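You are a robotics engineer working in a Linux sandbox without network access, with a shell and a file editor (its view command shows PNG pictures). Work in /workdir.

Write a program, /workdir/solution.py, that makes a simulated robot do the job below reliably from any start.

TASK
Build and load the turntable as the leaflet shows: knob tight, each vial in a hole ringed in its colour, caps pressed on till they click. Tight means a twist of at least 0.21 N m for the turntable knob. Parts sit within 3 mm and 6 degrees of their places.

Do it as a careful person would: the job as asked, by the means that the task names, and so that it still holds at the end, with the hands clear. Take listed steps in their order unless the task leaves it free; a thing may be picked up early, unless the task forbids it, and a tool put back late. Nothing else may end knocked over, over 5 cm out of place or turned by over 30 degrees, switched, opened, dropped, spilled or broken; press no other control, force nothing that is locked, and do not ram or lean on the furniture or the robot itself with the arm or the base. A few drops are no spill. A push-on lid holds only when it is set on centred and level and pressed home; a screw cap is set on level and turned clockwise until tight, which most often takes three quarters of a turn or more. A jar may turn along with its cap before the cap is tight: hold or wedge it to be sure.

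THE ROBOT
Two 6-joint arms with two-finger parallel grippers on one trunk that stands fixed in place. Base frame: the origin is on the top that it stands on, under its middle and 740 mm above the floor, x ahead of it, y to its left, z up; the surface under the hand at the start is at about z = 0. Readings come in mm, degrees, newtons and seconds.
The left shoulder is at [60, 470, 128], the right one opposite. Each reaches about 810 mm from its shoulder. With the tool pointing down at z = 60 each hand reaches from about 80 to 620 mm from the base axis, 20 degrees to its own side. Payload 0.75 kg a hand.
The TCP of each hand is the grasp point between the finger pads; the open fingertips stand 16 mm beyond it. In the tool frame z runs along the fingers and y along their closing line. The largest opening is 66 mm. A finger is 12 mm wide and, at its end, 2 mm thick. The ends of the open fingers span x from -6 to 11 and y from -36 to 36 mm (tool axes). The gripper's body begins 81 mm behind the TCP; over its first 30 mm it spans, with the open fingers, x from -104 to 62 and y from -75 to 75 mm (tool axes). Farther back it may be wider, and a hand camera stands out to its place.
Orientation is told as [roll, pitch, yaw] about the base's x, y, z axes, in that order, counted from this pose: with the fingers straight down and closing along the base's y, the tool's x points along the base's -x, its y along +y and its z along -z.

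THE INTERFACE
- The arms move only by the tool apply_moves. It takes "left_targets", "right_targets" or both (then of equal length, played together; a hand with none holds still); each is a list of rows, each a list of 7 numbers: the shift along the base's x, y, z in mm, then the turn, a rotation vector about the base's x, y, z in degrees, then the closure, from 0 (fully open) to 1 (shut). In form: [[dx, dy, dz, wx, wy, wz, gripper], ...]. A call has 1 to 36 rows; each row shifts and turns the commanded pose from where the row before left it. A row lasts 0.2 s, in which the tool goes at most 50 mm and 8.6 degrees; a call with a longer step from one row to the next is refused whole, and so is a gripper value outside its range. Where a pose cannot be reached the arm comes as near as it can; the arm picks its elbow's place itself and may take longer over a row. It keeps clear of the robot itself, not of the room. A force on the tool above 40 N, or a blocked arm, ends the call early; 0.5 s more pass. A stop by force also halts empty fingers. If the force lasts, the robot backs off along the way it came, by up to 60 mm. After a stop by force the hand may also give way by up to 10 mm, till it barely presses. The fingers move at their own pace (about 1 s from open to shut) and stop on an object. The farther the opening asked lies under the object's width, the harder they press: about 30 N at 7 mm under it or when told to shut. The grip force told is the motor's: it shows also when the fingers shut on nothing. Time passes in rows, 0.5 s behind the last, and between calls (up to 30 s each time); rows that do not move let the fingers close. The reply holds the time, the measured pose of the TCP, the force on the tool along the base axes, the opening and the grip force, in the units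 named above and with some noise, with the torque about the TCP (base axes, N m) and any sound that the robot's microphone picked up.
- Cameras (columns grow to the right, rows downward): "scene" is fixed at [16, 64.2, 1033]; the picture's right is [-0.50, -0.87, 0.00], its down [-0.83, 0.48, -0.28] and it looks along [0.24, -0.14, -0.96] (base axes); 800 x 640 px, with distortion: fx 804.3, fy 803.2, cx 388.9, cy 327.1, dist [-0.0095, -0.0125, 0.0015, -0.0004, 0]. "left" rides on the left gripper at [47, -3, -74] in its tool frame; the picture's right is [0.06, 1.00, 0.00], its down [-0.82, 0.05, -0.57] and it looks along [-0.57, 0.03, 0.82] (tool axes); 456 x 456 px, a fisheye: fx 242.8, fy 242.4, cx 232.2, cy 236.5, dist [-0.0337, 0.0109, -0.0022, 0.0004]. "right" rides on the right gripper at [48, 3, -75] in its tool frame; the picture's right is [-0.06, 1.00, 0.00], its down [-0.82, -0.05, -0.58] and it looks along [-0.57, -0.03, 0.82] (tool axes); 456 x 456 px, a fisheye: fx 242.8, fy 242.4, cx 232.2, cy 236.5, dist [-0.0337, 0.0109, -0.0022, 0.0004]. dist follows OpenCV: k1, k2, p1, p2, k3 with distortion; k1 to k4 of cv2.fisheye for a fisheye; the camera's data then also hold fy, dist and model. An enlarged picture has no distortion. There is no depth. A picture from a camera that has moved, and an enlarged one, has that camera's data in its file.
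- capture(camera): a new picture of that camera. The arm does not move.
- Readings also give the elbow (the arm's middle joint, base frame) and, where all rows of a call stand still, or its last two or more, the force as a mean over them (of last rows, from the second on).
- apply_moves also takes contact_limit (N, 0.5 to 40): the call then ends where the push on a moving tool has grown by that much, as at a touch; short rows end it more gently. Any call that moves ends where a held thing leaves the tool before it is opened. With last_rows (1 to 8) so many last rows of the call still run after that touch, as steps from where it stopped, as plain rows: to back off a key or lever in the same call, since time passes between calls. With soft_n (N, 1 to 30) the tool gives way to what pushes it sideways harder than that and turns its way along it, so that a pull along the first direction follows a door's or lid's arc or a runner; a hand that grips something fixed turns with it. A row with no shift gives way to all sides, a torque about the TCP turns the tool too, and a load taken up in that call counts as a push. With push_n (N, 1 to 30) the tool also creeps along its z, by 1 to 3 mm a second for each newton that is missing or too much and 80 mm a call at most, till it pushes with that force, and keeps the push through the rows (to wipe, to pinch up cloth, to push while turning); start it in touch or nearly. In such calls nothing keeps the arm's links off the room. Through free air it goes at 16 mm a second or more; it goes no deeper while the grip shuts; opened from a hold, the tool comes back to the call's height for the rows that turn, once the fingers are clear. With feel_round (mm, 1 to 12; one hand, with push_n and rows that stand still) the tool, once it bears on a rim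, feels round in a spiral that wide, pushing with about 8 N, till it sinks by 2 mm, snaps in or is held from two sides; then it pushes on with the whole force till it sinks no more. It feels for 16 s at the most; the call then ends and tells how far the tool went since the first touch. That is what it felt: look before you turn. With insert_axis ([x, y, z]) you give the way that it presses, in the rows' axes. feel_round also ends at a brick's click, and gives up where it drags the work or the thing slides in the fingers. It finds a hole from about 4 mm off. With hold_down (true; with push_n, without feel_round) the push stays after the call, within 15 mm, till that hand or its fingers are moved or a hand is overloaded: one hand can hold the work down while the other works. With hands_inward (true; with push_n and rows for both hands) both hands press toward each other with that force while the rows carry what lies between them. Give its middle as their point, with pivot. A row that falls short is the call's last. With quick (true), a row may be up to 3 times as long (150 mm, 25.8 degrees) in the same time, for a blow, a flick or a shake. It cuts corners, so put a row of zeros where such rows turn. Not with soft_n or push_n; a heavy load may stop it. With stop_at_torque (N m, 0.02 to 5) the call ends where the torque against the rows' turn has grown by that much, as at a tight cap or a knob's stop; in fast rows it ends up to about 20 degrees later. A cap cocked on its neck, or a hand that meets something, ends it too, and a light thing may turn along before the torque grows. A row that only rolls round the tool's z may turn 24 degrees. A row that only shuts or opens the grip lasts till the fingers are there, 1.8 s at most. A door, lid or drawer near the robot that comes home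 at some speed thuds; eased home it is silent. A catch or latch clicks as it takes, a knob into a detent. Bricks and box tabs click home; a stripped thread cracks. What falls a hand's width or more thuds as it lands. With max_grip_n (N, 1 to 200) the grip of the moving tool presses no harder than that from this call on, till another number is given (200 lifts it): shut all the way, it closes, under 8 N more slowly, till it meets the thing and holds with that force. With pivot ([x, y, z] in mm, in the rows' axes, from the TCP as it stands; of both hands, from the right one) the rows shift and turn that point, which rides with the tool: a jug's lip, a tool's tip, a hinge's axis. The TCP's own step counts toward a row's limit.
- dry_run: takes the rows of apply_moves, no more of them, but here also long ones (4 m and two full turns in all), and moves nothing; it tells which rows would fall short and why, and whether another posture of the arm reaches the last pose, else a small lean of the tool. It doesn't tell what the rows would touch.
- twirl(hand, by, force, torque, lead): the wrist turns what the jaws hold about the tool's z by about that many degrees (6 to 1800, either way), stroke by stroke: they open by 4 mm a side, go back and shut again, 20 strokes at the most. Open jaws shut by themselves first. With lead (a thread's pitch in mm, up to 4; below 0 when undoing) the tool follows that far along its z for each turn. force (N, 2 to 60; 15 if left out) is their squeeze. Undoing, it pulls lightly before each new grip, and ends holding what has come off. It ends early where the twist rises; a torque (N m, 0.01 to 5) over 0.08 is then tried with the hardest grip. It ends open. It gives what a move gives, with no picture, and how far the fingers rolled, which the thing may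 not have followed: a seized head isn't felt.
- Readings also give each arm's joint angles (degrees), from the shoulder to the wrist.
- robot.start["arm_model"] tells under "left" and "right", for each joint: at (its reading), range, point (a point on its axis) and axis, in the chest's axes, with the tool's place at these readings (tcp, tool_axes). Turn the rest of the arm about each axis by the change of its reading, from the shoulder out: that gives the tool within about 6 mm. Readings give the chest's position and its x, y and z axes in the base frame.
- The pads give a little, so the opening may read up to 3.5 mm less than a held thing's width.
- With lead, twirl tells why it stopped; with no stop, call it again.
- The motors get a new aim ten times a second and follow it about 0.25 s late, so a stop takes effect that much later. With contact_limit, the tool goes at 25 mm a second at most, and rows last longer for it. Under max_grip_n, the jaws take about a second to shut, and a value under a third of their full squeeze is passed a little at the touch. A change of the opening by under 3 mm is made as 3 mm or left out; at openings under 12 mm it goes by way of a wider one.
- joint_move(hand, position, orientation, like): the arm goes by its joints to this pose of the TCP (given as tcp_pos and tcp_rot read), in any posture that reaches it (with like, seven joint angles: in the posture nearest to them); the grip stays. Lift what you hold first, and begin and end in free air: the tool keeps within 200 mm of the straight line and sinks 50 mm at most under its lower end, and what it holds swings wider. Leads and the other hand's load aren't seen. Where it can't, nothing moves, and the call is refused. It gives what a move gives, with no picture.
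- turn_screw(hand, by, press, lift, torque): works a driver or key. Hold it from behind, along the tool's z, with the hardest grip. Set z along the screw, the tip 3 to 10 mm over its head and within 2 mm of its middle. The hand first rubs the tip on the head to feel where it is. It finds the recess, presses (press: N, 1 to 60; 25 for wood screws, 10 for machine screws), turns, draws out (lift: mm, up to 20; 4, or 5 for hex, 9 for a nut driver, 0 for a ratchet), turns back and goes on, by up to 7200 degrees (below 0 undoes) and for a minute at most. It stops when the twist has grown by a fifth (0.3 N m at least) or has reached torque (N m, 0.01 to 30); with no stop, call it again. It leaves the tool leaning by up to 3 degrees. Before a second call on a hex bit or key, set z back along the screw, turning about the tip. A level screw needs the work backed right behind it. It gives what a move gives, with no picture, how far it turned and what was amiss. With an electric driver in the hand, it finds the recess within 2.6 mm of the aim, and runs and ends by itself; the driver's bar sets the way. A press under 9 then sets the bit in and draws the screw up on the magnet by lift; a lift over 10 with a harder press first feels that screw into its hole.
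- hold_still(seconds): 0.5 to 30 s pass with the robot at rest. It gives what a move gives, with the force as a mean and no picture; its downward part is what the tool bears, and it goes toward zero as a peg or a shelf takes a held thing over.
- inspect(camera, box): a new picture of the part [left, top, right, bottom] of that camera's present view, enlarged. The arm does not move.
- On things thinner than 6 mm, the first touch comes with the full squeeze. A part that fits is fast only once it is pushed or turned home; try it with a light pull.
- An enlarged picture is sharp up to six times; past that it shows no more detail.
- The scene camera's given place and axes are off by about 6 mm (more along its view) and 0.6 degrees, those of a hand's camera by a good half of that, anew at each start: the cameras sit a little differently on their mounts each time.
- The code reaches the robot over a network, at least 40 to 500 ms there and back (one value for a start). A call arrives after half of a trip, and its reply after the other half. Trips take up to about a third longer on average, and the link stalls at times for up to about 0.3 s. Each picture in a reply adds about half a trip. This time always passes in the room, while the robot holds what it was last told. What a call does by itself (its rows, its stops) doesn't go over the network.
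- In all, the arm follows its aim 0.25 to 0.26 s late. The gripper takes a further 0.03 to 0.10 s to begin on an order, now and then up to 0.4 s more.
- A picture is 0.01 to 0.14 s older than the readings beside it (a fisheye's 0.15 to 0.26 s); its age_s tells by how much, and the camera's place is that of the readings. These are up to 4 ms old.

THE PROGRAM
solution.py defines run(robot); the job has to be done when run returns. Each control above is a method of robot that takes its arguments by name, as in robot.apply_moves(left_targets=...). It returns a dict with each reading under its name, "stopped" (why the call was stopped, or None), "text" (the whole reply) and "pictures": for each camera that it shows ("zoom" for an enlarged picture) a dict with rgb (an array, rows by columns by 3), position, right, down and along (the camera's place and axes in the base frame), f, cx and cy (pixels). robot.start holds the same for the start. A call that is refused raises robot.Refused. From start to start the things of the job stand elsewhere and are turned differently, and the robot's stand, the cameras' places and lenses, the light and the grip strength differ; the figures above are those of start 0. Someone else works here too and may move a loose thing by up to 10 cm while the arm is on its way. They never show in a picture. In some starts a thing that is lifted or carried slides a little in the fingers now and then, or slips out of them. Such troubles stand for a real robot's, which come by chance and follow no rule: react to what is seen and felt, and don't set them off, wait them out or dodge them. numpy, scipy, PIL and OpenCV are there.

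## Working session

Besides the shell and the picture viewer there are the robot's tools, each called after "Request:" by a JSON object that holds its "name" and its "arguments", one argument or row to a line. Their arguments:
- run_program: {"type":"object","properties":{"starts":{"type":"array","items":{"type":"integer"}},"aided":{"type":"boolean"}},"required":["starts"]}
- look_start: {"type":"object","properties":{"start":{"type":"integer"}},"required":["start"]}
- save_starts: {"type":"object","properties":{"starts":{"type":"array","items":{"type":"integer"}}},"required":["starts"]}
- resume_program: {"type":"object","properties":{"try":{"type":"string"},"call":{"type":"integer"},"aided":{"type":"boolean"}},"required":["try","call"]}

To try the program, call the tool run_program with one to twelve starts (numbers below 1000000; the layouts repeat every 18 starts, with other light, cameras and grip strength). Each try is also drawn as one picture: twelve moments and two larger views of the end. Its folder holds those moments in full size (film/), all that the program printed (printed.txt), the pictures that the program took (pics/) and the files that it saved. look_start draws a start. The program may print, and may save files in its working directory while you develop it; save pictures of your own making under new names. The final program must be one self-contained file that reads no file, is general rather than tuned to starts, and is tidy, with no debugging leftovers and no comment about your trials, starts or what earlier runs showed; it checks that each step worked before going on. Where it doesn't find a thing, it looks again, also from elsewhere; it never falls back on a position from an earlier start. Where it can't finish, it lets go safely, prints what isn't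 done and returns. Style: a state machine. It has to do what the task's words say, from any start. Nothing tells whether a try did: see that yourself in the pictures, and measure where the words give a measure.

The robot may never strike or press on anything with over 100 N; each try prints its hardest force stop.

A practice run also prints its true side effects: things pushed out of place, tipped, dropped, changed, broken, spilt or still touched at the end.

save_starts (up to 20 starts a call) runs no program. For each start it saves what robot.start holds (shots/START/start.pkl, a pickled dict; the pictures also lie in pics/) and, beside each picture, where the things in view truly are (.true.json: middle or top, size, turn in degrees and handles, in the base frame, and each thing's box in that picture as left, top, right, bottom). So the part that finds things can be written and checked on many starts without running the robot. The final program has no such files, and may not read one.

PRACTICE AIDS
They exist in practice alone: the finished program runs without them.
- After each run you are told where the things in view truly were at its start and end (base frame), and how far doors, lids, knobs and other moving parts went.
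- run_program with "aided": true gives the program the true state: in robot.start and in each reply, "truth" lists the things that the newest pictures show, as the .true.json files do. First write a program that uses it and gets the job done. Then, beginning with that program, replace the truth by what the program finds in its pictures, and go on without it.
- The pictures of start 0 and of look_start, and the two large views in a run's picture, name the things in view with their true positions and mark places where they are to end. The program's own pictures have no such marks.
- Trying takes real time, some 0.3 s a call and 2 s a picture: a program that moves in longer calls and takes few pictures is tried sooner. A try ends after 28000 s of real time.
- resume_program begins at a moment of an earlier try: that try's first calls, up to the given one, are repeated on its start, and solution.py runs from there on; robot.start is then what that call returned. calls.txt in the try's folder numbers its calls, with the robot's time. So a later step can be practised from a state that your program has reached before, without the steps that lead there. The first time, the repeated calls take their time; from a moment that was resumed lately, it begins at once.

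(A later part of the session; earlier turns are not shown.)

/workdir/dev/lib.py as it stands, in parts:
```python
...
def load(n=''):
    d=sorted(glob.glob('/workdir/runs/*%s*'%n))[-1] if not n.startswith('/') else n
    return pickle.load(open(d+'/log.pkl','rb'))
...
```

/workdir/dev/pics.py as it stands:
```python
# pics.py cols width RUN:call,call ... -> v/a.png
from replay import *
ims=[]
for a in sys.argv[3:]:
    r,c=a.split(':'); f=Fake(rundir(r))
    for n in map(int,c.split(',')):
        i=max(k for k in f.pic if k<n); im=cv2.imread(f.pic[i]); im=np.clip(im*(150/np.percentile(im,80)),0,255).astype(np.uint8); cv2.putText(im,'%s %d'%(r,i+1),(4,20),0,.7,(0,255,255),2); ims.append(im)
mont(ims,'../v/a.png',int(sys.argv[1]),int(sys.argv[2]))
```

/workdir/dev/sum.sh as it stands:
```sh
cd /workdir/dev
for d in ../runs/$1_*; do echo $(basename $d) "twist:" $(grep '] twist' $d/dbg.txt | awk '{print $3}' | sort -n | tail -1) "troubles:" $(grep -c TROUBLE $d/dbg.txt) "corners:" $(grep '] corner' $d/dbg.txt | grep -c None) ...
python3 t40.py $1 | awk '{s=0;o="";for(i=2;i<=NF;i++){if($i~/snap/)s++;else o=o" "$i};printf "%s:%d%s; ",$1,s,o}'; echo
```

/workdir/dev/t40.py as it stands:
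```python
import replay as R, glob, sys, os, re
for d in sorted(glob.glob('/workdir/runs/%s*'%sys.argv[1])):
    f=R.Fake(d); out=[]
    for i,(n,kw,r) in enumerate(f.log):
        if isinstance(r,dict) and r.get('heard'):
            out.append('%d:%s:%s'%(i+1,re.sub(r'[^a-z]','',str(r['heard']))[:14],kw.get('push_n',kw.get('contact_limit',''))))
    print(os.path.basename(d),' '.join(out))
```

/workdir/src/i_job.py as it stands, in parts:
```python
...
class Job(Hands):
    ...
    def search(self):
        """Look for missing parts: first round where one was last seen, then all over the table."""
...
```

Request:
{"name": "run_program", "arguments": {
  "starts": [110,111,112,113,114,115,116,117,118,119,120,121]
}}

```text
start 110: the program ran to its end; ended at 1507 s after 697 calls; force stops 0; side effects: none; picture: runs/060_start110/film.png
truly, at the start (base frame, mm): turntable base middle [328.0, -25.0, 35.0], turned -4.0 degrees; brass spacer middle [232.0, -155.0, 8.0], turned -70.0 degrees; brass spacer middle [166.0, 45.0, 8.0], turned 168.0 degrees; brass spacer middle [178.0, 270.0, 8.0], turned 179.0 degrees; hole plate middle [337.0, 268.0, 9.0], turned -29.0 degrees; blue banded vial middle [162.0, -86.0, 23.0], turned -87.0 degrees; orange banded vial middle [316.0, -174.0, 23.0], turned -176.0 degrees; green banded vial middle [315.0, -344.0, 23.0], turned 90.0 degrees; orange banded vial middle [162.0, -374.0, 23.0], turned -179.0 degrees; green banded vial middle [631.0, -226.0, 23.0], turned -54.0 degrees; blue banded vial middle [173.0, -231.0, 23.0], turned 45.0 degrees; turntable knob middle [104.0, 134.0, 8.0], turned -85.0 degrees; snap cap middle [194.0, -34.0, 6.0], turned -3.0 degrees; snap cap middle [315.0,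 -302.0, 6.0], turned -5.0 degrees; snap cap middle [424.0, -143.0, 6.0], turned -19.0 degrees; snap cap middle [113.0, -229.0, 6.0], turned -59.0 degrees
truly, at the end (base frame, mm): turntable base middle [327.0, -27.0, 35.0], turned -6.0 degrees; hole plate middle [327.0, -27.0, 49.0], turned -5.0 degrees; blue banded vial middle [322.0, -89.0, 47.0], turned -110.0 degrees; orange banded vial middle [367.0, -74.0, 47.0], turned -171.0 degrees; green banded vial middle [334.0, 36.0, 47.0], turned 115.0 degrees; orange banded vial middle [375.0, 13.0, 47.0], turned 84.0 degrees; green banded vial middle [389.0, -33.0, 47.0], turned -36.0 degrees; blue banded vial middle [288.0, 21.0, 47.0], turned 39.0 degrees; turntable knob middle [327.0, -27.0, 66.0], turned -110.0 degrees; snap cap middle [322.0, -89.0, 68.0], turned -39.0 degrees; snap cap middle [375.0, 13.0, 68.0], turned 19.0 degrees; snap cap middle [367.0, -74.0, 68.0], turned -40.0 degrees; snap cap middle [334.0, 36.0, 68.0], turned -65.0 degrees; snap cap middle [288.0, 21.0, 67.0], turned -6.0 degrees; snap cap middle [389.0, -33.0, 67.0], turned 3.0 degrees; rubber septum middle [319.0, 470.0, 35.0], turned -90.0 degrees
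The turntable is built and loaded.
calls 697 real 742

start 111: the program ran to its end; ended at 492 s after 250 calls; force stops 0; side effects: none; picture: runs/060_start111/film.png
truly, at the start (base frame, mm): turntable base middle [281.0, -23.0, 35.0], turned -88.0 degrees; brass spacer middle [222.0, 181.0, 8.0], turned -58.0 degrees; brass spacer middle [-13.0, 128.0, 8.0], turned 43.0 degrees; brass spacer middle [269.0, 99.0, 8.0], turned 136.0 degrees; hole plate middle [352.0, 225.0, 9.0], turned 7.0 degrees; blue banded vial middle [233.0, -186.0, 23.0], turned 134.0 degrees; orange banded vial middle [154.0, 149.0, 23.0], turned -12.0 degrees; green banded vial middle [93.0, -155.0, 23.0], turned -8.0 degrees; orange banded vial middle [366.0, -326.0, 23.0], turned 25.0 degrees; green banded vial middle [418.0, -90.0, 23.0], turned -116.0 degrees; blue banded vial middle [142.0, -138.0, 23.0], turned 133.0 degrees; turntable knob middle [95.0, 284.0, 8.0], turned 117.0 degrees; snap cap middle [544.0, -183.0, 6.0], turned 23.0 degrees; snap cap middle [416.0, 14.0, 6.0], turned -166.0 degrees; snap cap middle [312.0, -321.0, 6.0], turned 160.0 degrees; snap cap middle [50.0, -104.0, 6.0], turned 61.0 degrees
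truly, at the end (base frame, mm): turntable base middle [281.0, -23.0, 35.0], turned -88.0 degrees; brass spacer middle [315.0, -22.0, 32.0], turned 4.0 degrees; brass spacer middle [20.0, 67.0, 8.0], turned 64.0 degrees; brass spacer middle [270.0, -56.0, 32.0], turned 98.0 degrees; hole plate middle [352.0, 225.0, 9.0], turned 7.0 degrees; blue banded vial middle [233.0, -186.0, 23.0], turned 134.0 degrees; orange banded vial middle [154.0, 149.0, 23.0], turned -12.0 degrees; green banded vial middle [93.0, -155.0, 23.0], turned -8.0 degrees; orange banded vial middle [366.0, -326.0, 23.0], turned 25.0 degrees; green banded vial middle [418.0, -90.0, 23.0], turned -116.0 degrees; blue banded vial middle [142.0, -138.0, 23.0], turned 133.0 degrees; turntable knob middle [95.0, 284.0, 8.0], turned 117.0 degrees; snap cap middle [544.0, -183.0, 6.0], turned 23.0 degrees; snap cap middle [416.0, 14.0, 6.0], turned -166.0 degrees; snap cap middle [312.0, -321.0, 6.0], turned 160.0 degrees; snap cap middle [50.0, -104.0, 6.0], turned 61.0 degrees
 the left arm did not arrive (out of reach)
put_aside: the left arm did not arrive (out of reach)
put_aside: the left arm did not arrive (out of reach)
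put_aside: the left arm did not arrive (out of reach)
put_aside: the left arm did not arrive (out of reach)
put_aside: the left arm did not arrive (out of reach)
put_aside: the left arm did not arrive (out of reach)
put_aside: the left arm did not arrive (out of reach)
put_aside: the left arm did not arrive (out of reach)
put_aside: the left arm did not arrive (out of reach)
put_aside: the left arm did not arrive (out of reach)
put_aside: the left arm did not arrive (out of reach)
put_aside: the left arm did not arrive (out of reach)
put_aside: the left arm did not arrive (out of reach)
put_aside: the left arm did not arrive (out of reach)
put_aside: the left arm did not arrive (out of reach)
put_aside: the left arm did not arrive (out of reach)
put_aside: the left arm did not arrive (out of reach)
put_aside: the left arm did not arrive (out of reach)
put_aside: the left arm did not arrive (out of reach)
put_aside: the left arm did not arrive (out of reach)
put_aside: the left arm did not arrive (out of reach)
put_aside: the left arm did not arrive (out of reach)
put_aside: the left arm did not arrive (out of reach)
put_aside: the left arm did not arrive (out of reach)
put_aside: the left arm did not arrive (out of reach)
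put_aside: the left arm did not arrive (out of reach)
put_aside: the left arm did not arrive (out of reach)
put_aside: the left arm did not arrive (out of reach)
put_aside: the left arm did not arrive (out of reach)
put_aside: the left arm did not arrive (out of reach)
put_aside: the left arm did not arrive (out of reach)
put_aside: the left arm did not arrive (out of reach)
put_aside: the left arm did not arrive (out of reach)
put_aside: the left arm did not arrive (out of reach)
put_aside: the left arm did not arrive (out of reach)
put_aside: the left arm did not arrive (out of reach)
put_aside: the left arm did not arrive (out of reach)
put_aside: the left arm did not arrive (out of reach)
put_aside: the left arm did not arrive (out of reach)
put_aside: the left arm did not arrive (out of reach)
put_aside: the left arm did not arrive (out of reach)
Not done: spacer 3, hole plate, knob, vial in hole 1, vial in hole 2, vial in hole 3, vial in hole 4, vial in hole 5, vial in hole 6, cap in hole 1, cap in hole 2, cap in hole 3, cap in hole 4, cap in hole 5, cap in hole 6
calls 250 real 244

start 112: the program ran to its end; ended at 1205 s after 691 calls; force stops 0; side effects: none; picture: runs/060_start112/film.png
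truly, at the start (base frame, mm): turntable base middle [330.0, -90.0, 35.0], turned -79.0 degrees; brass spacer middle [78.0, -45.0, 8.0], turned 17.0 degrees; brass spacer middle [135.0, -211.0, 8.0], turned 44.0 degrees; brass spacer middle [93.0, 71.0, 8.0], turned -23.0 degrees; hole plate middle [374.0, 107.0, 9.0], turned -89.0 degrees; blue banded vial middle [474.0, -95.0, 23.0], turned 58.0 degrees; orange banded vial middle [589.0, -287.0, 23.0], turned 160.0 degrees; green banded vial middle [292.0, -231.0, 23.0], turned -145.0 degrees; orange banded vial middle [539.0, -276.0, 23.0], turned 164.0 degrees; green banded vial middle [130.0, -110.0, 23.0], turned -5.0 degrees; blue banded vial middle [318.0, -305.0, 23.0], turned 87.0 degrees; turntable knob middle [217.0, 228.0, 8.0], turned -29.0 degrees; snap cap middle [476.0, -49.0, 6.0], turned 106.0 degrees; snap cap middle [276.0, -475.0, 6.0], turned 153.0 degrees; snap cap middle [175.0, -263.0, 6.0], turned -133.0 degrees; snap cap middle [131.0, -306.0, 6.0], turned -155.0 degrees
truly, at the end (base frame, mm): turntable base middle [330.0, -89.0, 35.0], turned -80.0 degrees; hole plate middle [330.0, -89.0, 49.0], turned -80.0 degrees; blue banded vial middle [270.0, -99.0, 47.0], turned 69.0 degrees; orange banded vial middle [381.0, -124.0, 47.0], turned -86.0 degrees; green banded vial middle [341.0, -150.0, 47.0], turned -119.0 degrees; orange banded vial middle [294.0, -140.0, 47.0], turned 125.0 degrees; green banded vial middle [392.0, -78.0, 47.0], turned -37.0 degrees; blue banded vial middle [366.0, -38.0, 47.0], turned 126.0 degrees; turntable knob middle [330.0, -89.0, 66.0], turned -53.0 degrees; snap cap middle [270.0, -99.0, 67.0], turned 118.0 degrees; snap cap middle [366.0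, -38.0, 68.0], turned -151.0 degrees; snap cap middle [294.0, -140.0, 68.0], turned -138.0 degrees; snap cap middle [381.0, -124.0, 68.0], turned -156.0 degrees; snap cap middle [392.0, -78.0, 68.0], turned 101.0 degrees; snap cap middle [341.0, -150.0, 67.0], turned 131.0 degrees; narrow joint sleeve middle [319.0, 460.0, 33.0], turned -90.0 degrees
fetch: the plate slipped out of the fingers
fetch: the cap slipped out of the fingers
The turntable is built and loaded.
calls 691 real 657

start 113: the program ran to its end; ended at 1272 s after 708 calls; force stops 0; side effects: none; picture: runs/060_start113/film.png
truly, at the start (base frame, mm): turntable base middle [343.0, -62.0, 35.0], turned 7.0 degrees; brass spacer middle [206.0, 338.0, 8.0], turned 145.0 degrees; brass spacer middle [454.0, 77.0, 8.0], turned 65.0 degrees; brass spacer middle [254.0, 252.0, 8.0], turned -116.0 degrees; hole plate middle [397.0, 245.0, 9.0], turned -172.0 degrees; blue banded vial middle [355.0, -395.0, 23.0], turned -44.0 degrees; orange banded vial middle [575.0, -161.0, 23.0], turned -58.0 degrees; green banded vial middle [535.0, -206.0, 23.0], turned -58.0 degrees; orange banded vial middle [224.0, -338.0, 23.0], turned -97.0 degrees; green banded vial middle [490.0, -154.0, 23.0], turned -125.0 degrees; blue banded vial middle [269.0, -186.0, 23.0], turned -139.0 degrees; turntable knob middle [192.0, 55.0, 8.0], turned 127.0 degrees; snap cap middle [591.0, -238.0, 6.0], turned 84.0 degrees; snap cap middle [463.0, -24.0, 6.0], turned 77.0 degrees; snap cap middle [146.0, -228.0, 6.0], turned 27.0 degrees; snap cap middle [185.0, -46.0, 6.0], turned -29.0 degrees
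truly, at the end (base frame, mm): turntable base middle [343.0, -62.0, 35.0], turned 6.0 degrees; brass spacer middle [377.0, -70.0, 32.0], turned 146.0 degrees; hole plate middle [344.0, -61.0, 49.0], turned 6.0 degrees; blue banded vial middle [296.0, -22.0, 47.0], turned 18.0 degrees; orange banded vial middle [392.0, -100.0, 47.0], turned -127.0 degrees; green banded vial middle [337.0, 1.0, 47.0], turned -9.0 degrees; orange banded vial middle [382.0, -13.0, 47.0], turned -77.0 degrees; green banded vial middle [406.0, -54.0, 47.0], turned -114.0 degrees; blue banded vial middle [351.0, -122.0, 47.0], turned -135.0 degrees; turntable knob middle [343.0, -62.0, 66.0], turned -71.0 degrees; snap cap middle [406.0, -54.0, 67.0], turned 122.0 degrees; snap cap middle [351.0, -122.0, 67.0], turned 7.0 degrees; snap cap middle [296.0, -22.0, 67.0], turned 17.0 degrees; snap cap middle [392.0, -100.0, 67.0], turned -55.0 degrees; snap cap middle [382.0, -13.0, 67.0], turned -116.0 degrees; snap cap middle [337.0, 1.0, 67.0], turned 117.0 degrees
place: the left arm did not arrive (stopped in row 4 (left hand): the held thing left the tool; the commanded pose is now the measured one)
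fetch: the spacer lies otherwise than it seemed to
The turntable is built and loaded.
calls 708 real 656

start 114: the program ran to its end; ended at 1152 s after 661 calls; force stops 0; side effects: none; picture: runs/060_start114/film.png
truly, at the start (base frame, mm): turntable base middle [206.0, -60.0, 35.0], turned -81.0 degrees; brass spacer middle [-34.0, 148.0, 8.0], turned 101.0 degrees; brass spacer middle [55.0, 68.0, 8.0], turned 159.0 degrees; brass spacer middle [159.0, 70.0, 8.0], turned 104.0 degrees; hole plate middle [287.0, 191.0, 9.0], turned -90.0 degrees; blue banded vial middle [346.0, -113.0, 23.0], turned -148.0 degrees; orange banded vial middle [191.0, -286.0, 23.0], turned 94.0 degrees; green banded vial middle [417.0, -348.0, 23.0], turned 89.0 degrees; orange banded vial middle [147.0, -308.0, 23.0], turned -5.0 degrees; green banded vial middle [131.0, -362.0, 23.0], turned 36.0 degrees; blue banded vial middle [469.0, -244.0, 23.0], turned 10.0 degrees; turntable knob middle [276.0, 365.0, 8.0], turned 143.0 degrees; snap cap middle [106.0, 117.0, 6.0], turned -23.0 degrees; snap cap middle [332.0, -417.0, 6.0], turned -34.0 degrees; snap cap middle [-17.0, -149.0, 6.0], turned -35.0 degrees; snap cap middle [341.0, 75.0, 6.0], turned 39.0 degrees
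truly, at the end (base frame, mm): turntable base middle [206.0, -60.0, 35.0], turned -82.0 degrees; hole plate middle [205.0, -60.0, 49.0], turned -81.0 degrees; blue banded vial middle [144.0, -69.0, 47.0], turned -124.0 degrees; orange banded vial middle [169.0, -109.0, 47.0], turned 118.0 degrees; green banded vial middle [215.0, -121.0, 47.0], turned 159.0 degrees; orange banded vial middle [256.0, -96.0, 47.0], turned 4.0 degrees; green banded vial middle [267.0, -50.0, 47.0], turned 1.0 degrees; blue banded vial middle [242.0, -10.0, 47.0], turned 68.0 degrees; turntable knob middle [206.0, -60.0, 66.0], turned 73.0 degrees; snap cap middle [256.0, -96.0, 67.0], turned -44.0 degrees; snap cap middle [242.0, -10.0, 67.0], turned 20.0 degrees; snap cap middle [267.0, -50.0, 67.0], turned -85.0 degrees; snap cap middle [169.0, -109.0, 67.0], turned -20.0 degrees; snap cap middle [215.0, -121.0, 67.0], turned 48.0 degrees; snap cap middle [144.0, -69.0, 67.0], turned -165.0 degrees; vial holder middle [310.0, -255.0, 8.0], turned -90.0 degrees
place: the left arm did not arrive (stopped in row 8 (left hand): the held thing left the tool; the commanded pose is now the measured one)
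The turntable is built and loaded.
calls 661 real 622

start 115: the program ran to its end; ended at 1243 s after 684 calls; force stops 0; side effects: none; picture: runs/060_start115/film.png
truly, at the start (base frame, mm): turntable base middle [272.0, -77.0, 35.0], turned -98.0 degrees; brass spacer middle [145.0, -89.0, 8.0], turned -69.0 degrees; brass spacer middle [400.0, 5.0, 8.0], turned 17.0 degrees; brass spacer middle [220.0, 54.0, 8.0], turned -113.0 degrees; hole plate middle [346.0, 261.0, 9.0], turned -3.0 degrees; blue banded vial middle [244.0, -419.0, 23.0], turned 33.0 degrees; orange banded vial middle [410.0, -64.0, 23.0], turned 107.0 degrees; green banded vial middle [117.0, -217.0, 23.0], turned -95.0 degrees; orange banded vial middle [285.0, -210.0, 23.0], turned -83.0 degrees; green banded vial middle [74.0, -311.0, 23.0], turned 132.0 degrees; blue banded vial middle [211.0, -353.0, 23.0], turned 166.0 degrees; turntable knob middle [144.0, 239.0, 8.0], turned 87.0 degrees; snap cap middle [80.0, 45.0, 6.0], turned -168.0 degrees; snap cap middle [182.0, -225.0, 6.0], turned 121.0 degrees; snap cap middle [184.0, -441.0, 6.0], turned -65.0 degrees; snap cap middle [467.0, -315.0, 6.0], turned -29.0 degrees
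truly, at the end (base frame, mm): turntable base middle [272.0, -77.0, 35.0], turned -98.0 degrees; hole plate middle [272.0, -77.0, 49.0], turned -98.0 degrees; blue banded vial middle [322.0, -41.0, 47.0], turned 83.0 degrees; orange banded vial middle [310.0, -127.0, 47.0], turned 97.0 degrees; green banded vial middle [263.0, -140.0, 47.0], turned -115.0 degrees; orange banded vial middle [223.0, -115.0, 47.0], turned -76.0 degrees; green banded vial middle [334.0, -87.0, 47.0], turned 63.0 degrees; blue banded vial middle [211.0, -69.0, 47.0], turned -171.0 degrees; turntable knob middle [272.0, -77.0, 66.0], turned 59.0 degrees; snap cap middle [310.0, -127.0, 67.0], turned 167.0 degrees; snap cap middle [211.0, -69.0, 67.0], turned 144.0 degrees; snap cap middle [322.0, -40.0, 68.0], turned -11.0 degrees; snap cap middle [263.0, -140.0, 67.0], turned 22.0 degrees; snap cap middle [223.0, -115.0, 68.0], turned 78.0 degrees; snap cap middle [334.0, -87.0, 68.0], turned -99.0 degrees; gas inlet tube middle [321.0, 420.0, 54.0], turned -90.0 degrees
The turntable is built and loaded.
calls 684 real 656

start 116: the program ran to its end; ended at 1375 s after 656 calls; force stops 0; side effects: none; picture: runs/060_start116/film.png
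truly, at the start (base frame, mm): turntable base middle [350.0, -49.0, 35.0], turned -91.0 degrees; brass spacer middle [301.0, -243.0, 8.0], turned -44.0 degrees; brass spacer middle [388.0, 60.0, 8.0], turned -51.0 degrees; brass spacer middle [411.0, 104.0, 8.0], turned -122.0 degrees; hole plate middle [289.0, 264.0, 9.0], turned -14.0 degrees; blue banded vial middle [487.0, -61.0, 23.0], turned -156.0 degrees; orange banded vial middle [62.0, -310.0, 23.0], turned -57.0 degrees; green banded vial middle [482.0, -203.0, 23.0], turned -92.0 degrees; orange banded vial middle [48.0, -243.0, 23.0], turned 77.0 degrees; green banded vial middle [207.0, -272.0, 23.0], turned -82.0 degrees; blue banded vial middle [215.0, 76.0, 23.0], turned -56.0 degrees; turntable knob middle [130.0, 91.0, 8.0], turned 80.0 degrees; snap cap middle [285.0, -178.0, 6.0], turned -51.0 degrees; snap cap middle [303.0, -423.0, 6.0], turned -87.0 degrees; snap cap middle [112.0, -86.0, 6.0], turned 58.0 degrees; snap cap middle [463.0, 83.0, 6.0], turned -137.0 degrees
truly, at the end (base frame, mm): turntable base middle [351.0, -50.0, 35.0], turned -93.0 degrees; hole plate middle [351.0, -50.0, 49.0], turned -93.0 degrees; blue banded vial middle [397.0, -9.0, 47.0], turned -112.0 degrees; orange banded vial middle [393.0, -96.0, 47.0], turned -89.0 degrees; green banded vial middle [413.0, -53.0, 47.0], turned -80.0 degrees; orange banded vial middle [305.0, -92.0, 47.0], turned 59.0 degrees; green banded vial middle [349.0, -113.0, 47.0], turned -66.0 degrees; blue banded vial middle [289.0, -47.0, 47.0], turned -74.0 degrees; turntable knob middle [351.0, -50.0, 66.0], turned 27.0 degrees; snap cap middle [289.0, -47.0, 68.0], turned -53.0 degrees; snap cap middle [413.0, -53.0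, 67.0], turned -45.0 degrees; snap cap middle [393.0, -96.0, 67.0], turned 27.0 degrees; snap cap middle [349.0, -113.0, 67.0], turned -155.0 degrees; snap cap middle [397.0, -9.0, 67.0], turned 29.0 degrees; snap cap middle [305.0, -92.0, 68.0], turned 114.0 degrees; rubber septum middle [319.0, 470.0, 35.0], turned -90.0 degrees
The turntable is built and loaded.
calls 656 real 676

start 117: the program ran to its end; ended at 1364 s after 692 calls; force stops 0; side effects: none; picture: runs/060_start117/film.png
truly, at the start (base frame, mm): turntable base middle [310.0, -17.0, 35.0], turned 104.0 degrees; brass spacer middle [115.0, 60.0, 8.0], turned -151.0 degrees; brass spacer middle [121.0, 112.0, 8.0], turned 144.0 degrees; brass spacer middle [118.0, -52.0, 8.0], turned -78.0 degrees; hole plate middle [359.0, 244.0, 9.0], turned 88.0 degrees; blue banded vial middle [475.0, 53.0, 23.0], turned -123.0 degrees; orange banded vial middle [446.0, 107.0, 23.0], turned 168.0 degrees; green banded vial middle [378.0, -424.0, 23.0], turned -108.0 degrees; orange banded vial middle [150.0, -160.0, 23.0], turned 129.0 degrees; green banded vial middle [156.0, -116.0, 23.0], turned 141.0 degrees; blue banded vial middle [311.0, -201.0, 23.0], turned -4.0 degrees; turntable knob middle [232.0, 135.0, 8.0], turned -147.0 degrees; snap cap middle [261.0, -374.0, 6.0], turned -57.0 degrees; snap cap middle [556.0, -245.0, 6.0], turned -51.0 degrees; snap cap middle [318.0, -251.0, 6.0], turned 137.0 degrees; snap cap middle [156.0, -247.0, 6.0], turned -27.0 degrees
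truly, at the end (base frame, mm): turntable base middle [309.0, -17.0, 35.0], turned 103.0 degrees; brass spacer middle [276.0, -24.0, 32.0], turned 97.0 degrees; hole plate middle [309.0, -17.0, 49.0], turned 103.0 degrees; blue banded vial middle [369.0, -3.0, 47.0], turned -140.0 degrees; orange banded vial middle [342.0, 37.0, 47.0], turned 159.0 degrees; green banded vial middle [248.0, -31.0, 47.0], turned -82.0 degrees; orange banded vial middle [256.0, 15.0, 47.0], turned 126.0 degrees; green banded vial middle [295.0, 44.0, 47.0], turned 155.0 degrees; blue banded vial middle [276.0, -69.0, 47.0], turned -5.0 degrees; turntable knob middle [309.0, -17.0, 66.0], turned -171.0 degrees; snap cap middle [248.0, -31.0, 67.0], turned -16.0 degrees; snap cap middle [276.0, -69.0, 67.0], turned -9.0 degrees; snap cap middle [369.0, -3.0, 67.0], turned 149.0 degrees; snap cap middle [342.0, 37.0, 67.0], turned -47.0 degrees; snap cap middle [295.0, 44.0, 67.0], turned -68.0 degrees; snap cap middle [256.0, 15.0, 67.0], turned -80.0 degrees
The turntable is built and loaded.
calls 692 real 676

start 118: the program ran to its end; ended at 1140 s after 635 calls; force stops 0; side effects: none; picture: runs/060_start118/film.png
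truly, at the start (base frame, mm): turntable base middle [350.0, -136.0, 35.0], turned -98.0 degrees; brass spacer middle [217.0, 118.0, 8.0], turned 108.0 degrees; brass spacer middle [83.0, 27.0, 8.0], turned 3.0 degrees; brass spacer middle [271.0, 87.0, 8.0], turned -177.0 degrees; hole plate middle [405.0, 126.0, 9.0], turned -98.0 degrees; blue banded vial middle [579.0, -331.0, 23.0], turned 143.0 degrees; orange banded vial middle [156.0, -157.0, 23.0], turned 78.0 degrees; green banded vial middle [307.0, -400.0, 23.0], turned 154.0 degrees; orange banded vial middle [301.0, -476.0, 23.0], turned -63.0 degrees; green banded vial middle [322.0, -295.0, 23.0], turned -120.0 degrees; blue banded vial middle [491.0, -38.0, 23.0], turned -51.0 degrees; turntable knob middle [246.0, 33.0, 8.0], turned -140.0 degrees; snap cap middle [255.0, -318.0, 6.0], turned -80.0 degrees; snap cap middle [516.0, -403.0, 6.0], turned 93.0 degrees; snap cap middle [207.0, -269.0, 6.0], turned -141.0 degrees; snap cap middle [252.0, -432.0, 6.0], turned -144.0 degrees
truly, at the end (base frame, mm): turntable base middle [351.0, -138.0, 35.0], turned -100.0 degrees; brass spacer middle [334.0, -167.0, 32.0], turned 80.0 degrees; brass spacer middle [346.0, -104.0, 32.0], turned 31.0 degrees; brass spacer middle [385.0, -143.0, 32.0], turned 104.0 degrees; hole plate middle [352.0, -138.0, 49.0], turned -100.0 degrees; blue banded vial middle [403.0, -102.0, 47.0], turned -98.0 degrees; orange banded vial middle [301.0, -174.0, 47.0], turned 67.0 degrees; green banded vial middle [413.0, -149.0, 47.0], turned 143.0 degrees; orange banded vial middle [387.0, -189.0, 47.0], turned -12.0 degrees; green banded vial middle [341.0, -199.0, 47.0], turned -104.0 degrees; blue banded vial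 middle [291.0, -128.0, 47.0], turned -32.0 degrees; turntable knob middle [351.0, -138.0, 66.0], turned 172.0 degrees; snap cap middle [341.0, -199.0, 67.0], turned -74.0 degrees; snap cap middle [387.0, -190.0, 68.0], turned 127.0 degrees; snap cap middle [301.0, -174.0, 67.0], turned -151.0 degrees; snap cap middle [413.0, -149.0, 67.0], turned -110.0 degrees
The turntable is built and loaded.
calls 635 real 624

start 119: the program ran to its end; ended at 1242 s after 668 calls; force stops 0; side effects: none; picture: runs/060_start119/film.png
truly, at the start (base frame, mm): turntable base middle [274.0, -37.0, 35.0], turned 7.0 degrees; brass spacer middle [95.0, -52.0, 8.0], turned -152.0 degrees; brass spacer middle [416.0, -20.0, 8.0], turned 121.0 degrees; brass spacer middle [96.0, 305.0, 8.0], turned 142.0 degrees; hole plate middle [366.0, 192.0, 9.0], turned -59.0 degrees; blue banded vial middle [416.0, -142.0, 23.0], turned -85.0 degrees; orange banded vial middle [189.0, -335.0, 23.0], turned 62.0 degrees; green banded vial middle [554.0, -229.0, 23.0], turned -1.0 degrees; orange banded vial middle [270.0, -301.0, 23.0], turned 24.0 degrees; green banded vial middle [112.0, -108.0, 23.0], turned -104.0 degrees; blue banded vial middle [330.0, -375.0, 23.0], turned 28.0 degrees; turntable knob middle [123.0, 42.0, 8.0], turned -136.0 degrees; snap cap middle [563.0, -343.0, 6.0], turned 11.0 degrees; snap cap middle [277.0, -227.0, 6.0], turned -44.0 degrees; snap cap middle [457.0, -14.0, 6.0], turned 88.0 degrees; snap cap middle [320.0, -256.0, 6.0], turned -179.0 degrees
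truly, at the end (base frame, mm): turntable base middle [274.0, -38.0, 35.0], turned 7.0 degrees; hole plate middle [274.0, -38.0, 49.0], turned 8.0 degrees; blue banded vial middle [283.0, -100.0, 47.0], turned -62.0 degrees; orange banded vial middle [312.0, 12.0, 47.0], turned 71.0 degrees; green banded vial middle [266.0, 23.0, 47.0], turned 39.0 degrees; orange banded vial middle [324.0, -75.0, 47.0], turned 47.0 degrees; green banded vial middle [336.0, -30.0, 47.0], turned -128.0 degrees; blue banded vial middle [225.0, -1.0, 47.0], turned 66.0 degrees; turntable knob middle [274.0, -38.0, 66.0], turned -172.0 degrees; snap cap middle [225.0, -1.0, 67.0], turned 77.0 degrees; snap cap middle [336.0, -30.0, 67.0], turned -38.0 degrees; snap cap middle [324.0, -75.0, 67.0], turned 89.0 degrees; snap cap middle [312.0, 12.0, 67.0], turned -159.0 degrees; snap cap middle [283.0, -100.0, 67.0], turned -22.0 degrees; snap cap middle [266.0, 23.0, 67.0], turned 18.0 degrees; gas inlet tube middle [371.0, 470.0, 54.0], turned -90.0 degrees
fetch: the orange is not where it was
The turntable is built and loaded.
calls 668 real 644

start 120: the program ran to its end; ended at 1204 s after 674 calls; force stops 0; side effects: none; picture: runs/060_start120/film.png
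truly, at the start (base frame, mm): turntable base middle [355.0, 5.0, 35.0], turned 124.0 degrees; brass spacer middle [209.0, 82.0, 8.0], turned -38.0 degrees; brass spacer middle [321.0, -244.0, 8.0], turned -63.0 degrees; brass spacer middle [76.0, 218.0, 8.0], turned 166.0 degrees; hole plate middle [379.0, 230.0, 9.0], turned 172.0 degrees; blue banded vial middle [305.0, -306.0, 23.0], turned 32.0 degrees; orange banded vial middle [307.0, -381.0, 23.0], turned 6.0 degrees; green banded vial middle [260.0, -225.0, 23.0], turned -74.0 degrees; orange banded vial middle [366.0, -436.0, 23.0], turned 30.0 degrees; green banded vial middle [418.0, -358.0, 23.0], turned 62.0 degrees; blue banded vial middle [146.0, -137.0, 23.0], turned 170.0 degrees; turntable knob middle [193.0, 184.0, 8.0], turned 133.0 degrees; snap cap middle [543.0, -293.0, 6.0], turned -149.0 degrees; snap cap middle [428.0, -143.0, 6.0], turned -58.0 degrees; snap cap middle [160.0, -256.0, 6.0], turned -148.0 degrees; snap cap middle [170.0, -25.0, 6.0], turned 99.0 degrees
truly, at the end (base frame, mm): turntable base middle [354.0, 5.0, 35.0], turned 123.0 degrees; brass spacer middle [326.0, -13.0, 32.0], turned -82.0 degrees; hole plate middle [355.0, 5.0, 49.0], turned 123.0 degrees; blue banded vial middle [343.0, -55.0, 47.0], turned 53.0 degrees; orange banded vial middle [367.0, 66.0, 47.0], turned 54.0 degrees; green banded vial middle [321.0, 57.0, 47.0], turned -27.0 degrees; orange banded vial middle [294.0, 18.0, 47.0], turned 92.0 degrees; green banded vial middle [303.0, -30.0, 47.0], turned 67.0 degrees; blue banded vial middle [407.0, 40.0, 47.0], turned 143.0 degrees; turntable knob middle [354.0, 5.0, 66.0], turned 113.0 degrees; snap cap middle [303.0, -30.0, 67.0],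 turned -100.0 degrees; snap cap middle [407.0, 40.0, 68.0], turned -85.0 degrees; snap cap middle [321.0, 57.0, 67.0], turned -141.0 degrees; snap cap middle [367.0, 66.0, 67.0], turned 118.0 degrees; snap cap middle [294.0, 18.0, 67.0], turned -88.0 degrees; snap cap middle [343.0, -55.0, 67.0], turned 122.0 degrees
The turntable is built and loaded.
calls 674 real 640

start 121: the program ran to its end; ended at 1407 s after 671 calls; force stops 0; side effects: none; picture: runs/060_start121/film.png
truly, at the start (base frame, mm): turntable base middle [288.0, -28.0, 35.0], turned -17.0 degrees; brass spacer middle [135.0, -19.0, 8.0], turned 109.0 degrees; brass spacer middle [428.0, -2.0, 8.0], turned -146.0 degrees; brass spacer middle [148.0, -95.0, 8.0], turned -46.0 degrees; hole plate middle [238.0, 296.0, 9.0], turned -118.0 degrees; blue banded vial middle [157.0, -161.0, 23.0], turned -45.0 degrees; orange banded vial middle [194.0, -404.0, 23.0], turned -100.0 degrees; green banded vial middle [443.0, -138.0, 23.0], turned 129.0 degrees; orange banded vial middle [200.0, -360.0, 23.0], turned -140.0 degrees; green banded vial middle [441.0, -216.0, 23.0], turned 76.0 degrees; blue banded vial middle [199.0, -228.0, 23.0], turned -67.0 degrees; turntable knob middle [201.0, 145.0, 8.0], turned -65.0 degrees; snap cap middle [250.0, 106.0, 6.0], turned 98.0 degrees; snap cap middle [404.0, -367.0, 6.0], turned 81.0 degrees; snap cap middle [249.0, -326.0, 6.0], turned -150.0 degrees; snap cap middle [-18.0, -255.0, 6.0], turned -94.0 degrees
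truly, at the end (base frame, mm): turntable base middle [288.0, -29.0, 35.0], turned -18.0 degrees; brass spacer middle [254.0, -30.0, 32.0], turned -104.0 degrees; hole plate middle [288.0, -29.0, 49.0], turned -18.0 degrees; blue banded vial middle [270.0, -89.0, 47.0], turned -65.0 degrees; orange banded vial middle [343.0, -1.0, 47.0], turned 15.0 degrees; green banded vial middle [347.0, -48.0, 47.0], turned 123.0 degrees; orange banded vial middle [316.0, -84.0, 47.0], turned -130.0 degrees; green banded vial middle [307.0, 31.0, 47.0], turned 147.0 degrees; blue banded vial middle [260.0, 25.0, 47.0], turned -37.0 degrees; turntable knob middle [288.0, -29.0, 66.0], turned -88.0 degrees; snap cap middle [270.0, -89.0, 67.0], turned 96.0 degrees; snap cap middle [308.0, 30.0, 68.0], turned 107.0 degrees; snap cap middle [316.0, -84.0, 67.0], turned -124.0 degrees; snap cap middle [260.0, 25.0, 67.0], turned -126.0 degrees; snap cap middle [343.0, -1.0, 67.0], turned 169.0 degrees; snap cap middle [348.0, -48.0, 68.0], turned -13.0 degrees
The turntable is built and loaded.
calls 671 real 690
```

```bash
cd /workdir; sh dev/sum.sh 060 | tail -1; grep -v "examine\|align" runs/060_start111/dbg.txt | cut -c1-200 | awk -F'[][]' '$2>=120 && $2<=165' | head -40; cd dev; cat t53.py | head -20; python3 t53.py runs/060_start111 0 139 156 2>&1 | cut -c1-330
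```

```text
060_start110:6; 060_start111:0; 060_start112:6; 060_start113:6; 060_start114:6 175:thud:; 060_start115:6; 060_start116:6; 060_start117:6; 060_start118:6; 060_start119:6; 060_start120:6; 060_start121:6; 
[120] state check_seat
[121] turntable [ 0.0 -0.0 -0.2] [-0.1  0.0 -0.0] 0.99 89
[122] in place [-0.8  0.7  0.4] 0.85 88 1.11
[122] == spacer 3 left 0.0 0.19 [-15.9 126.6  -0.0]
[126] TROUBLE the spacer is not where it was   
[126] state recover
[128] == spacer 3 left 27.0 3.15 [15.4 70.3  0.0]
[130] turntable [ 0.1 -0.8  0.3] [ 0.3  0.0 -0.5] 0.99 146
[133] locate spacer [-0.2  0.7  1.0] 0.7 88
[135] touch [-6.1 -1.3 33.3] [0.4 0.3 1.3]
[136] touch [-6.0 -1.2 33.0] [0.0 0.1 1.4]
[136] TROUBLE the hand did not get down to the spacer out of reach  
[136] state recover
[138] == spacer 3 left 19.0 3.6 [17.9 70.7  0.0]
[140] turntable [ 0.0  0.6 -0.7] [0.1 0.2 0.4] 0.95 146
[143] locate spacer [-0.2  0.2  1.9] 0.91 88
[146] settle [ 0.7  1.4 -1.7]
[147] touch [ 0.0  0.7 -1.2] [ 0.2 -0.3 -1.1]
[148] touch [-0.1  0.7 -1.1] [-0.6 -0.8 -0.5]
[149] touch [-0.1  0.6 -1.0] [ 0.3 -0.8  0.7]
[150] touch [-0.1  0.6 -0.9] [ 0.2  0.1 -2.0]
[150] settle [-0.1  0.7 -0.9]
[151] gripped 12.2 31.1
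[153] TROUBLE the left arm did not arrive (out of reach) out of reach  
[153] state recover
[154] state put_aside
[155] TROUBLE the left arm did not arrive (out of reach) out of reach  
[155] state recover
[156] state put_aside
[157] TROUBLE the left arm did not arrive (out of reach) out of reach  
[157] state recover
[158] state put_aside
[159] TROUBLE the left arm did not arrive (out of reach) out of reach  
[159] state recover
[160] state put_aside
[161] TROUBLE the left arm did not arrive (out of reach) out of reach  
[161] state recover
[162] state put_aside
[163] TROUBLE the left arm did not arrive (out of reach) out of reach  
[163] state recover
import pickle,sys,numpy as np
st,log=pickle.load(open(sys.argv[1]+'/calls.pkl','rb'))
first=int(sys.argv[2])
for i in range(int(sys.argv[3]),int(sys.argv[4])+1):
    n,k,r=log[i-first-1]
    side='left' if 'left_targets' in k else 'right'
    rows=np.array(k.get(side+'_targets',[[0]*7]))
    print(i,n,len(rows),rows[:,:6].sum(0).round(1),{a:b for a,b in k.items() if 'targets' not in a},r[side+'_tcp_pos'],r[side+'_tcp_rot'],r[side+'_wrist_torque'],r[side+'_contact_force'],r[side+'_finger_gap'],(r['stopped'] or '')[:120])
Traceback (most recent call last):
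  File "/workdir/dev/t53.py", line 2, in <module>
    st,log=pickle.load(open(sys.argv[1]+'/calls.pkl','rb'))
                       ~~~~^^^^^^^^^^^^^^^^^^^^^^^^^^^^^^^
FileNotFoundError: [Errno 2] No such file or directory: 'runs/060_start111/calls.pkl'
```

```bash
cd /workdir; cat > dev/t65.py <<'E'
import pickle,sys,numpy as np,re
np.set_printoptions(suppress=True)
st,log=pickle.load(open(sys.argv[1]+'/calls.pkl','rb'))
for i in range(int(sys.argv[2]),int(sys.argv[3])+1):
    n,k,r=log[i-1]
    if n!='apply_moves': continue
    side='left' if 'left_targets' in k else 'right'
    rows=np.array(k[side+'_targets'])
    t=re.search(r'[^\n]*out of reach[^\n]*',r['text'])
    print(i,len(rows),rows[:,:6].sum(0).round(0),r[side+'_tcp_pos'],r[side+'_joint angles'],(r['stopped'] or '')[:80],t[0][:260] if t else '')
print(np.array(st['arm_model']['left']['range']).tolist(), st['arm_model']['left']['point'][1])
E
python3 dev/t65.py runs/060_start111 131 157; cd dev; python3 pics.py 3 450 060_start111:126,133,143
```

```text
131 21 [-237.  109.  -91.  -44.    4.   87.] [9.1, 69.0, 65.4] [106.9, 6.5, 0.0, 119.8, -32.9, 38.8, 65.9]  
134 4 [ 6.  0. -8. -0. -0. -0.] [7.9, 68.7, 65.0] [107.0, 6.5, 0.0, 119.8, -32.9, 38.6, 65.8]  left hand out of reach, approached as far as the arm can: row 1 (row 1: the arm would meet the robot's body; short by 9.0 mm and 0.0 degrees)
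135 12 [  6.  -1. -34.  -1.   0.   0.] [8.2, 68.0, 62.5] [106.9, 6.9, 0.0, 119.9, -33.0, 38.1, 65.8]  left hand out of reach, approached as far as the arm can: row 2 (row 2: the arm would meet the robot's body; short by 6.0 mm and 0.0 degrees)
136 11 [  6.  -0. -32.  -1.   0.   0.] [8.3, 68.1, 62.2] [106.9, 6.9, 0.0, 119.9, -33.1, 38.0, 65.8]  left hand out of reach, approached as far as the arm can: row 1 (row 1: the arm would meet the robot's body; short by 5.0 mm and 0.0 degrees)
137 1 [0. 0. 0. 0. 0. 0.] [8.3, 68.3, 61.5] [106.9, 7.0, 0.0, 119.9, -33.1, 38.0, 65.8]  
138 10 [-1. -4. 59. -2.  1.  0.] [10.2, 67.3, 110.1] [106.7, 1.9, 0.0, 115.9, -28.5, 45.7, 59.6]  
139 17 [261. -71.  40.   2.  -1.  -6.] [271.0, -6.0, 155.1] [66.3, 15.3, 0.0, 88.1, -0.6, 49.1, -3.8]  
141 23 [-252.   77.  -93.   15.   64.   97.] [20.2, 73.9, 65.6] [89.4, 7.4, 0.0, 115.4, 18.1, 45.0, 118.5]  
144 4 [ -0.   6. -15.   0.  -0.  -0.] [20.0, 75.2, 60.0] [89.5, 7.8, 0.0, 116.1, 18.4, 43.9, 118.1]  left hand out of reach, approached as far as the arm can: row 1 (row 1: the arm would meet the robot's body; short by 5.0 mm and 0.0 degrees)
145 11 [ -0.  -1. -31.  -1.   0.  -0.] [18.0, 75.2, 30.0] [89.5, 11.1, 0.0, 118.7, 21.7, 38.0, 113.8]  
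146 7 [ 2.  1. -9.  1. -0.  0.] [20.0, 77.6, 19.8] [89.5, 12.5, 0.0, 118.9, 20.9, 37.4, 114.7]  
147 7 [-1. -3.  9. -2.  0. -0.] [19.4, 77.0, 20.3] [89.5, 12.5, 0.0, 118.9, 21.4, 37.3, 114.1]  left hand out of reach, approached as far as the arm can: row 2 (row 2: the arm would meet the robot's body; short by 4.0 mm and 1.0 degrees)
148 7 [ 0. -4. 11. -2.  0.  0.] [19.3, 77.0, 20.4] [89.5, 12.4, 0.0, 118.9, 21.5, 37.3, 114.1]  left hand out of reach, approached as far as the arm can: row 1 (row 1: the arm would meet the robot's body; short by 5.0 mm and 1.0 degrees)
149 7 [ 0. -4. 11. -2.  0.  0.] [19.3, 76.9, 20.5] [89.5, 12.4, 0.0, 118.9, 21.5, 37.3, 114.1]  left hand out of reach, approached as far as the arm can: row 1 (row 1: the arm would meet the robot's body; short by 6.0 mm and 1.0 degrees)
150 7 [ 0. -4. 11. -2.  0.  0.] [19.3, 76.9, 20.6] [89.5, 12.4, 0.0, 118.9, 21.5, 37.3, 114.1]  left hand out of reach, approached as far as the arm can: row 1 (row 1: the arm would meet the robot's body; short by 6.0 mm and 1.0 degrees)
151 1 [0. 0. 0. 0. 0. 0.] [19.1, 76.7, 20.7] [89.5, 12.4, 0.0, 118.9, 21.7, 37.3, 113.9]  
152 8 [ 1. -6. 58. -2. -0.  0.] [19.6, 75.0, 29.1] [89.4, 11.4, 0.0, 118.4, 21.3, 38.3, 114.1]  left hand out of reach, approached as far as the arm can: row 2 (row 2: the arm would meet the robot's body; short by 14.0 mm and 1.0 degrees)
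153 17 [251. -66.  89.  -1.   0.  33.] [19.7, 74.9, 30.6] [89.3, 11.3, 0.0, 118.3, 21.1, 38.6, 114.2]  left hand out of reach, approached as far as the arm can: row 1 (row 1: the arm would meet the robot's body; short by 32.0 mm and 2.0 degrees)
154 10 [ 1. -5. 58. -2. -0.  0.] [19.8, 74.6, 31.0] [89.3, 11.3, 0.0, 118.2, 21.1, 38.6, 114.2]  left hand out of reach, approached as far as the arm can: row 1 (row 1: the arm would meet the robot's body; short by 14.0 mm and 1.0 degrees)
155 28 [ 114.   -3.   21.   15.   -9. -118.] [19.8, 73.9, 31.3] [89.3, 11.2, 0.0, 118.2, 21.1, 38.6, 114.2]  left hand out of reach, approached as far as the arm can: row 1 (row 1: the arm would meet the robot's body; short by 32.0 mm and 2.0 degrees)
156 10 [ 1. -5. 58. -2. -0.  0.] [19.8, 73.7, 31.6] [89.3, 11.2, 0.0, 118.1, 21.1, 38.7, 114.2]  left hand out of reach, approached as far as the arm can: row 1 (row 1: the arm would meet the robot's body; short by 14.0 mm and 1.0 degrees)
157 28 [ 114.   -2.   20.   15.   -9. -118.] [20.1, 73.6, 32.2] [89.3, 11.2, 0.0, 118.1, 21.1, 38.7, 114.2]  left hand out of reach, approached as far as the arm can: row 1 (row 1: the arm would meet the robot's body; short by 32.0 mm and 2.0 degrees)
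[[-175.0, 175.0], [-104.0, 70.0], [0.0, 0.0], [2.0, 178.0], [-175.0, 175.0], [-105.0, 126.0], [-175.0, 175.0]] [60.0, 470.0, 0.0]
```

View /workdir/runs/060_start111/film.png

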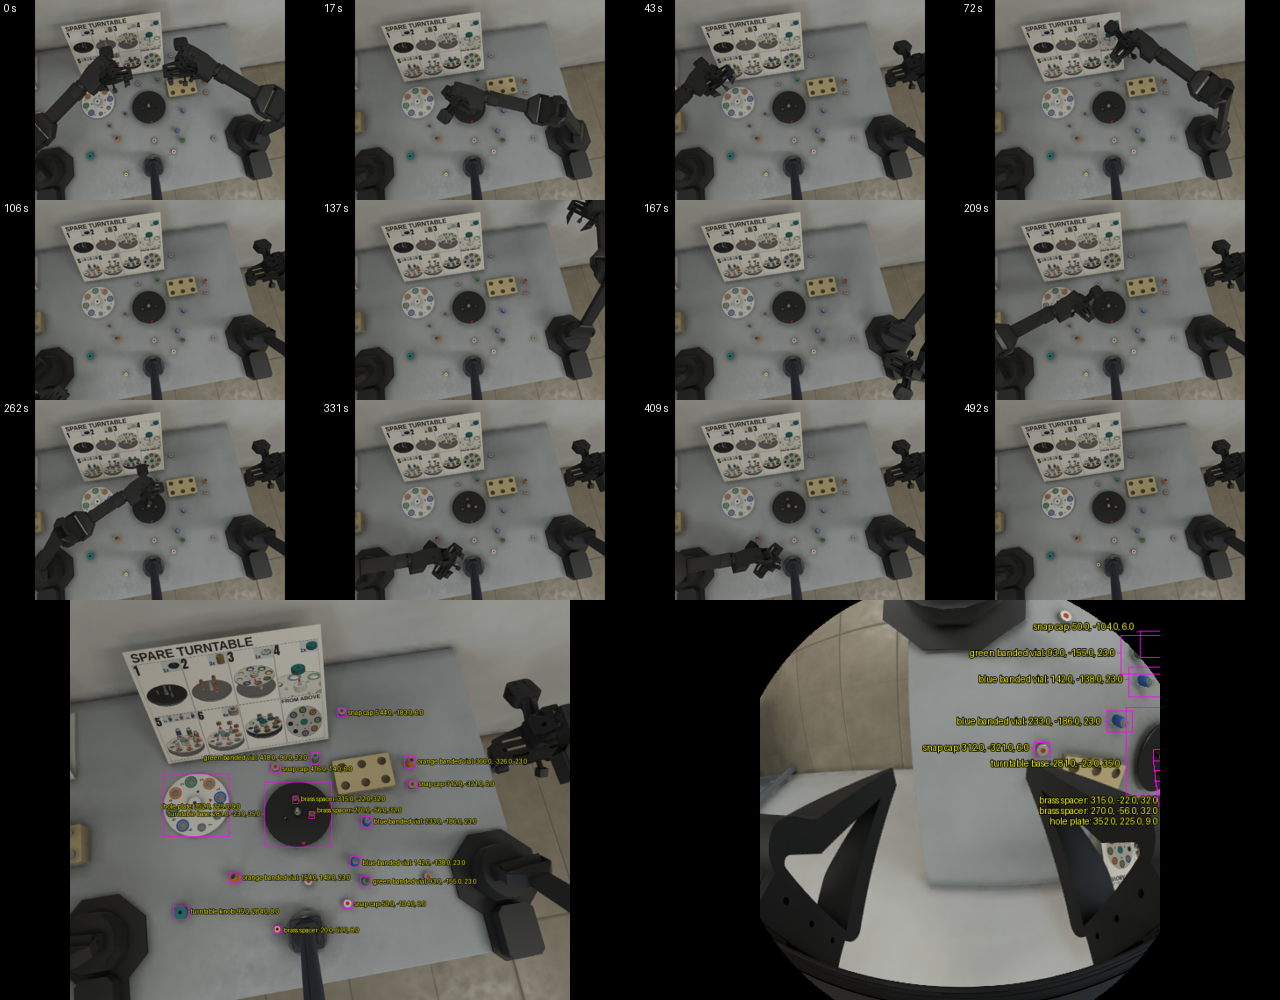

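```bash
cd /workdir; cat dev/harness.py | head -70; cat dev/build.py
```

```text
# ---- development harness (not part of the final program)
import pickle as _pk, traceback as _tb, time as _tm, sys as _sys, types as _ty, os as _os, io as _io
np.set_printoptions(precision=1,suppress=True,linewidth=220,floatmode='fixed')
_DBG=[]
class _P(_pk.Pickler):
    def persistent_id(s,o):
        if isinstance(o,_Proxy): return 'robot'
        if isinstance(o,type) and globals().get(o.__name__) is o and o.__module__==Pose.__module__: return o.__name__
class _U(_pk.Unpickler):
    def persistent_load(s,n): return s.robot if n=='robot' else globals()[n]
def dbg(*a):
    if a[0]=='state':
        if not _Proxy.echo:
            _os.makedirs('snap',exist_ok=True); _P(open('snap/%d_%s.pkl'%(len(_Proxy.log)+_Proxy.first,a[1]),'wb')).dump(a[2])
        a=a[:2]
        if a[1] in('fetch','place','choose','fill','check_cap','press_cap','turn_knob','check_knob'): return
    _DBG.append('[%d] '%(len(_Proxy.log)+_Proxy.first)+' '.join(str(round(x,2)) if isinstance(x,float) else str(x) for x in a).replace('the force on the tool changed by as much as was asked','TOUCH').replace("; the commanded pose now lies on the row's line, as far along as the tool got",'').replace('; the commanded pose is now the measured one','').replace(' (left hand)','').replace(' (right hand)',''))
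    if _Proxy.echo: print(_DBG[-1])
def _strip(r):
    r=dict(r); r['pictures']={k:{a:b for a,b in p.items() if a!='rgb'} for k,p in r.get('pictures',{}).items()}; return r
class _Proxy:
    log=[]; echo=False; first=0
    def __init__(s,r): s._r=r; s.start=r.start; s.Refused=r.Refused
    def __getattr__(s,n):
        f=getattr(s._r,n)
        def g(**k):
            try: r=f(**k)
            except s.Refused as e:
                s.log.append((n,k,'REFUSED '+str(e))); raise
            s.log.append((n,k,_strip(r))); return r
        return g
_run=run
def run(robot):
    p=_Proxy(robot); t=_tm.time()
    try:
        if globals().get('RESUME'):
            u=_U(open(RESUME,'rb')); u.robot=p; job=u.load(); n,name=_os.path.basename(RESUME)[:-4].split('_',1); _Proxy.first=int(n)
            globals().get('resumed',lambda job,name:job.work(getattr(job,name)))(job,name)
        else: _run(p)
    except Exception: print(_tb.format_exc()[-900:])
    finally:
        if not _Proxy.echo:
            _pk.dump((robot.start,p.log),open('calls.pkl','wb')); open('dbg.txt','w').write('\n'.join(_DBG)+'\n')
        print('calls',len(p.log),'real %d'%(_tm.time()-t))
import glob,sys
src=''.join(open(f).read().rstrip('\n')+'\n\n\n' for f in sorted(glob.glob('/workdir/src/[a-y]_*.py')))
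if len(sys.argv)>1 and sys.argv[1]=='final':
    import re
    src=''.join(l for l in src.splitlines(True) if not l.lstrip().startswith('dbg('))
    open('/workdir/solution.py','w').write(src.rstrip('\n')+'\n')
else:
    open('/workdir/solution.py','w').write(src+''.join(open(f).read() for f in sys.argv[1:])+open('/workdir/dev/harness.py').read())
compile(open('/workdir/solution.py').read(),'solution.py','exec')
import subprocess; print(subprocess.run('python3 -m pyflakes /workdir/solution.py 2>&1 | grep -v "No module" | head',shell=True,capture_output=True,text=True).stdout,'built')
```

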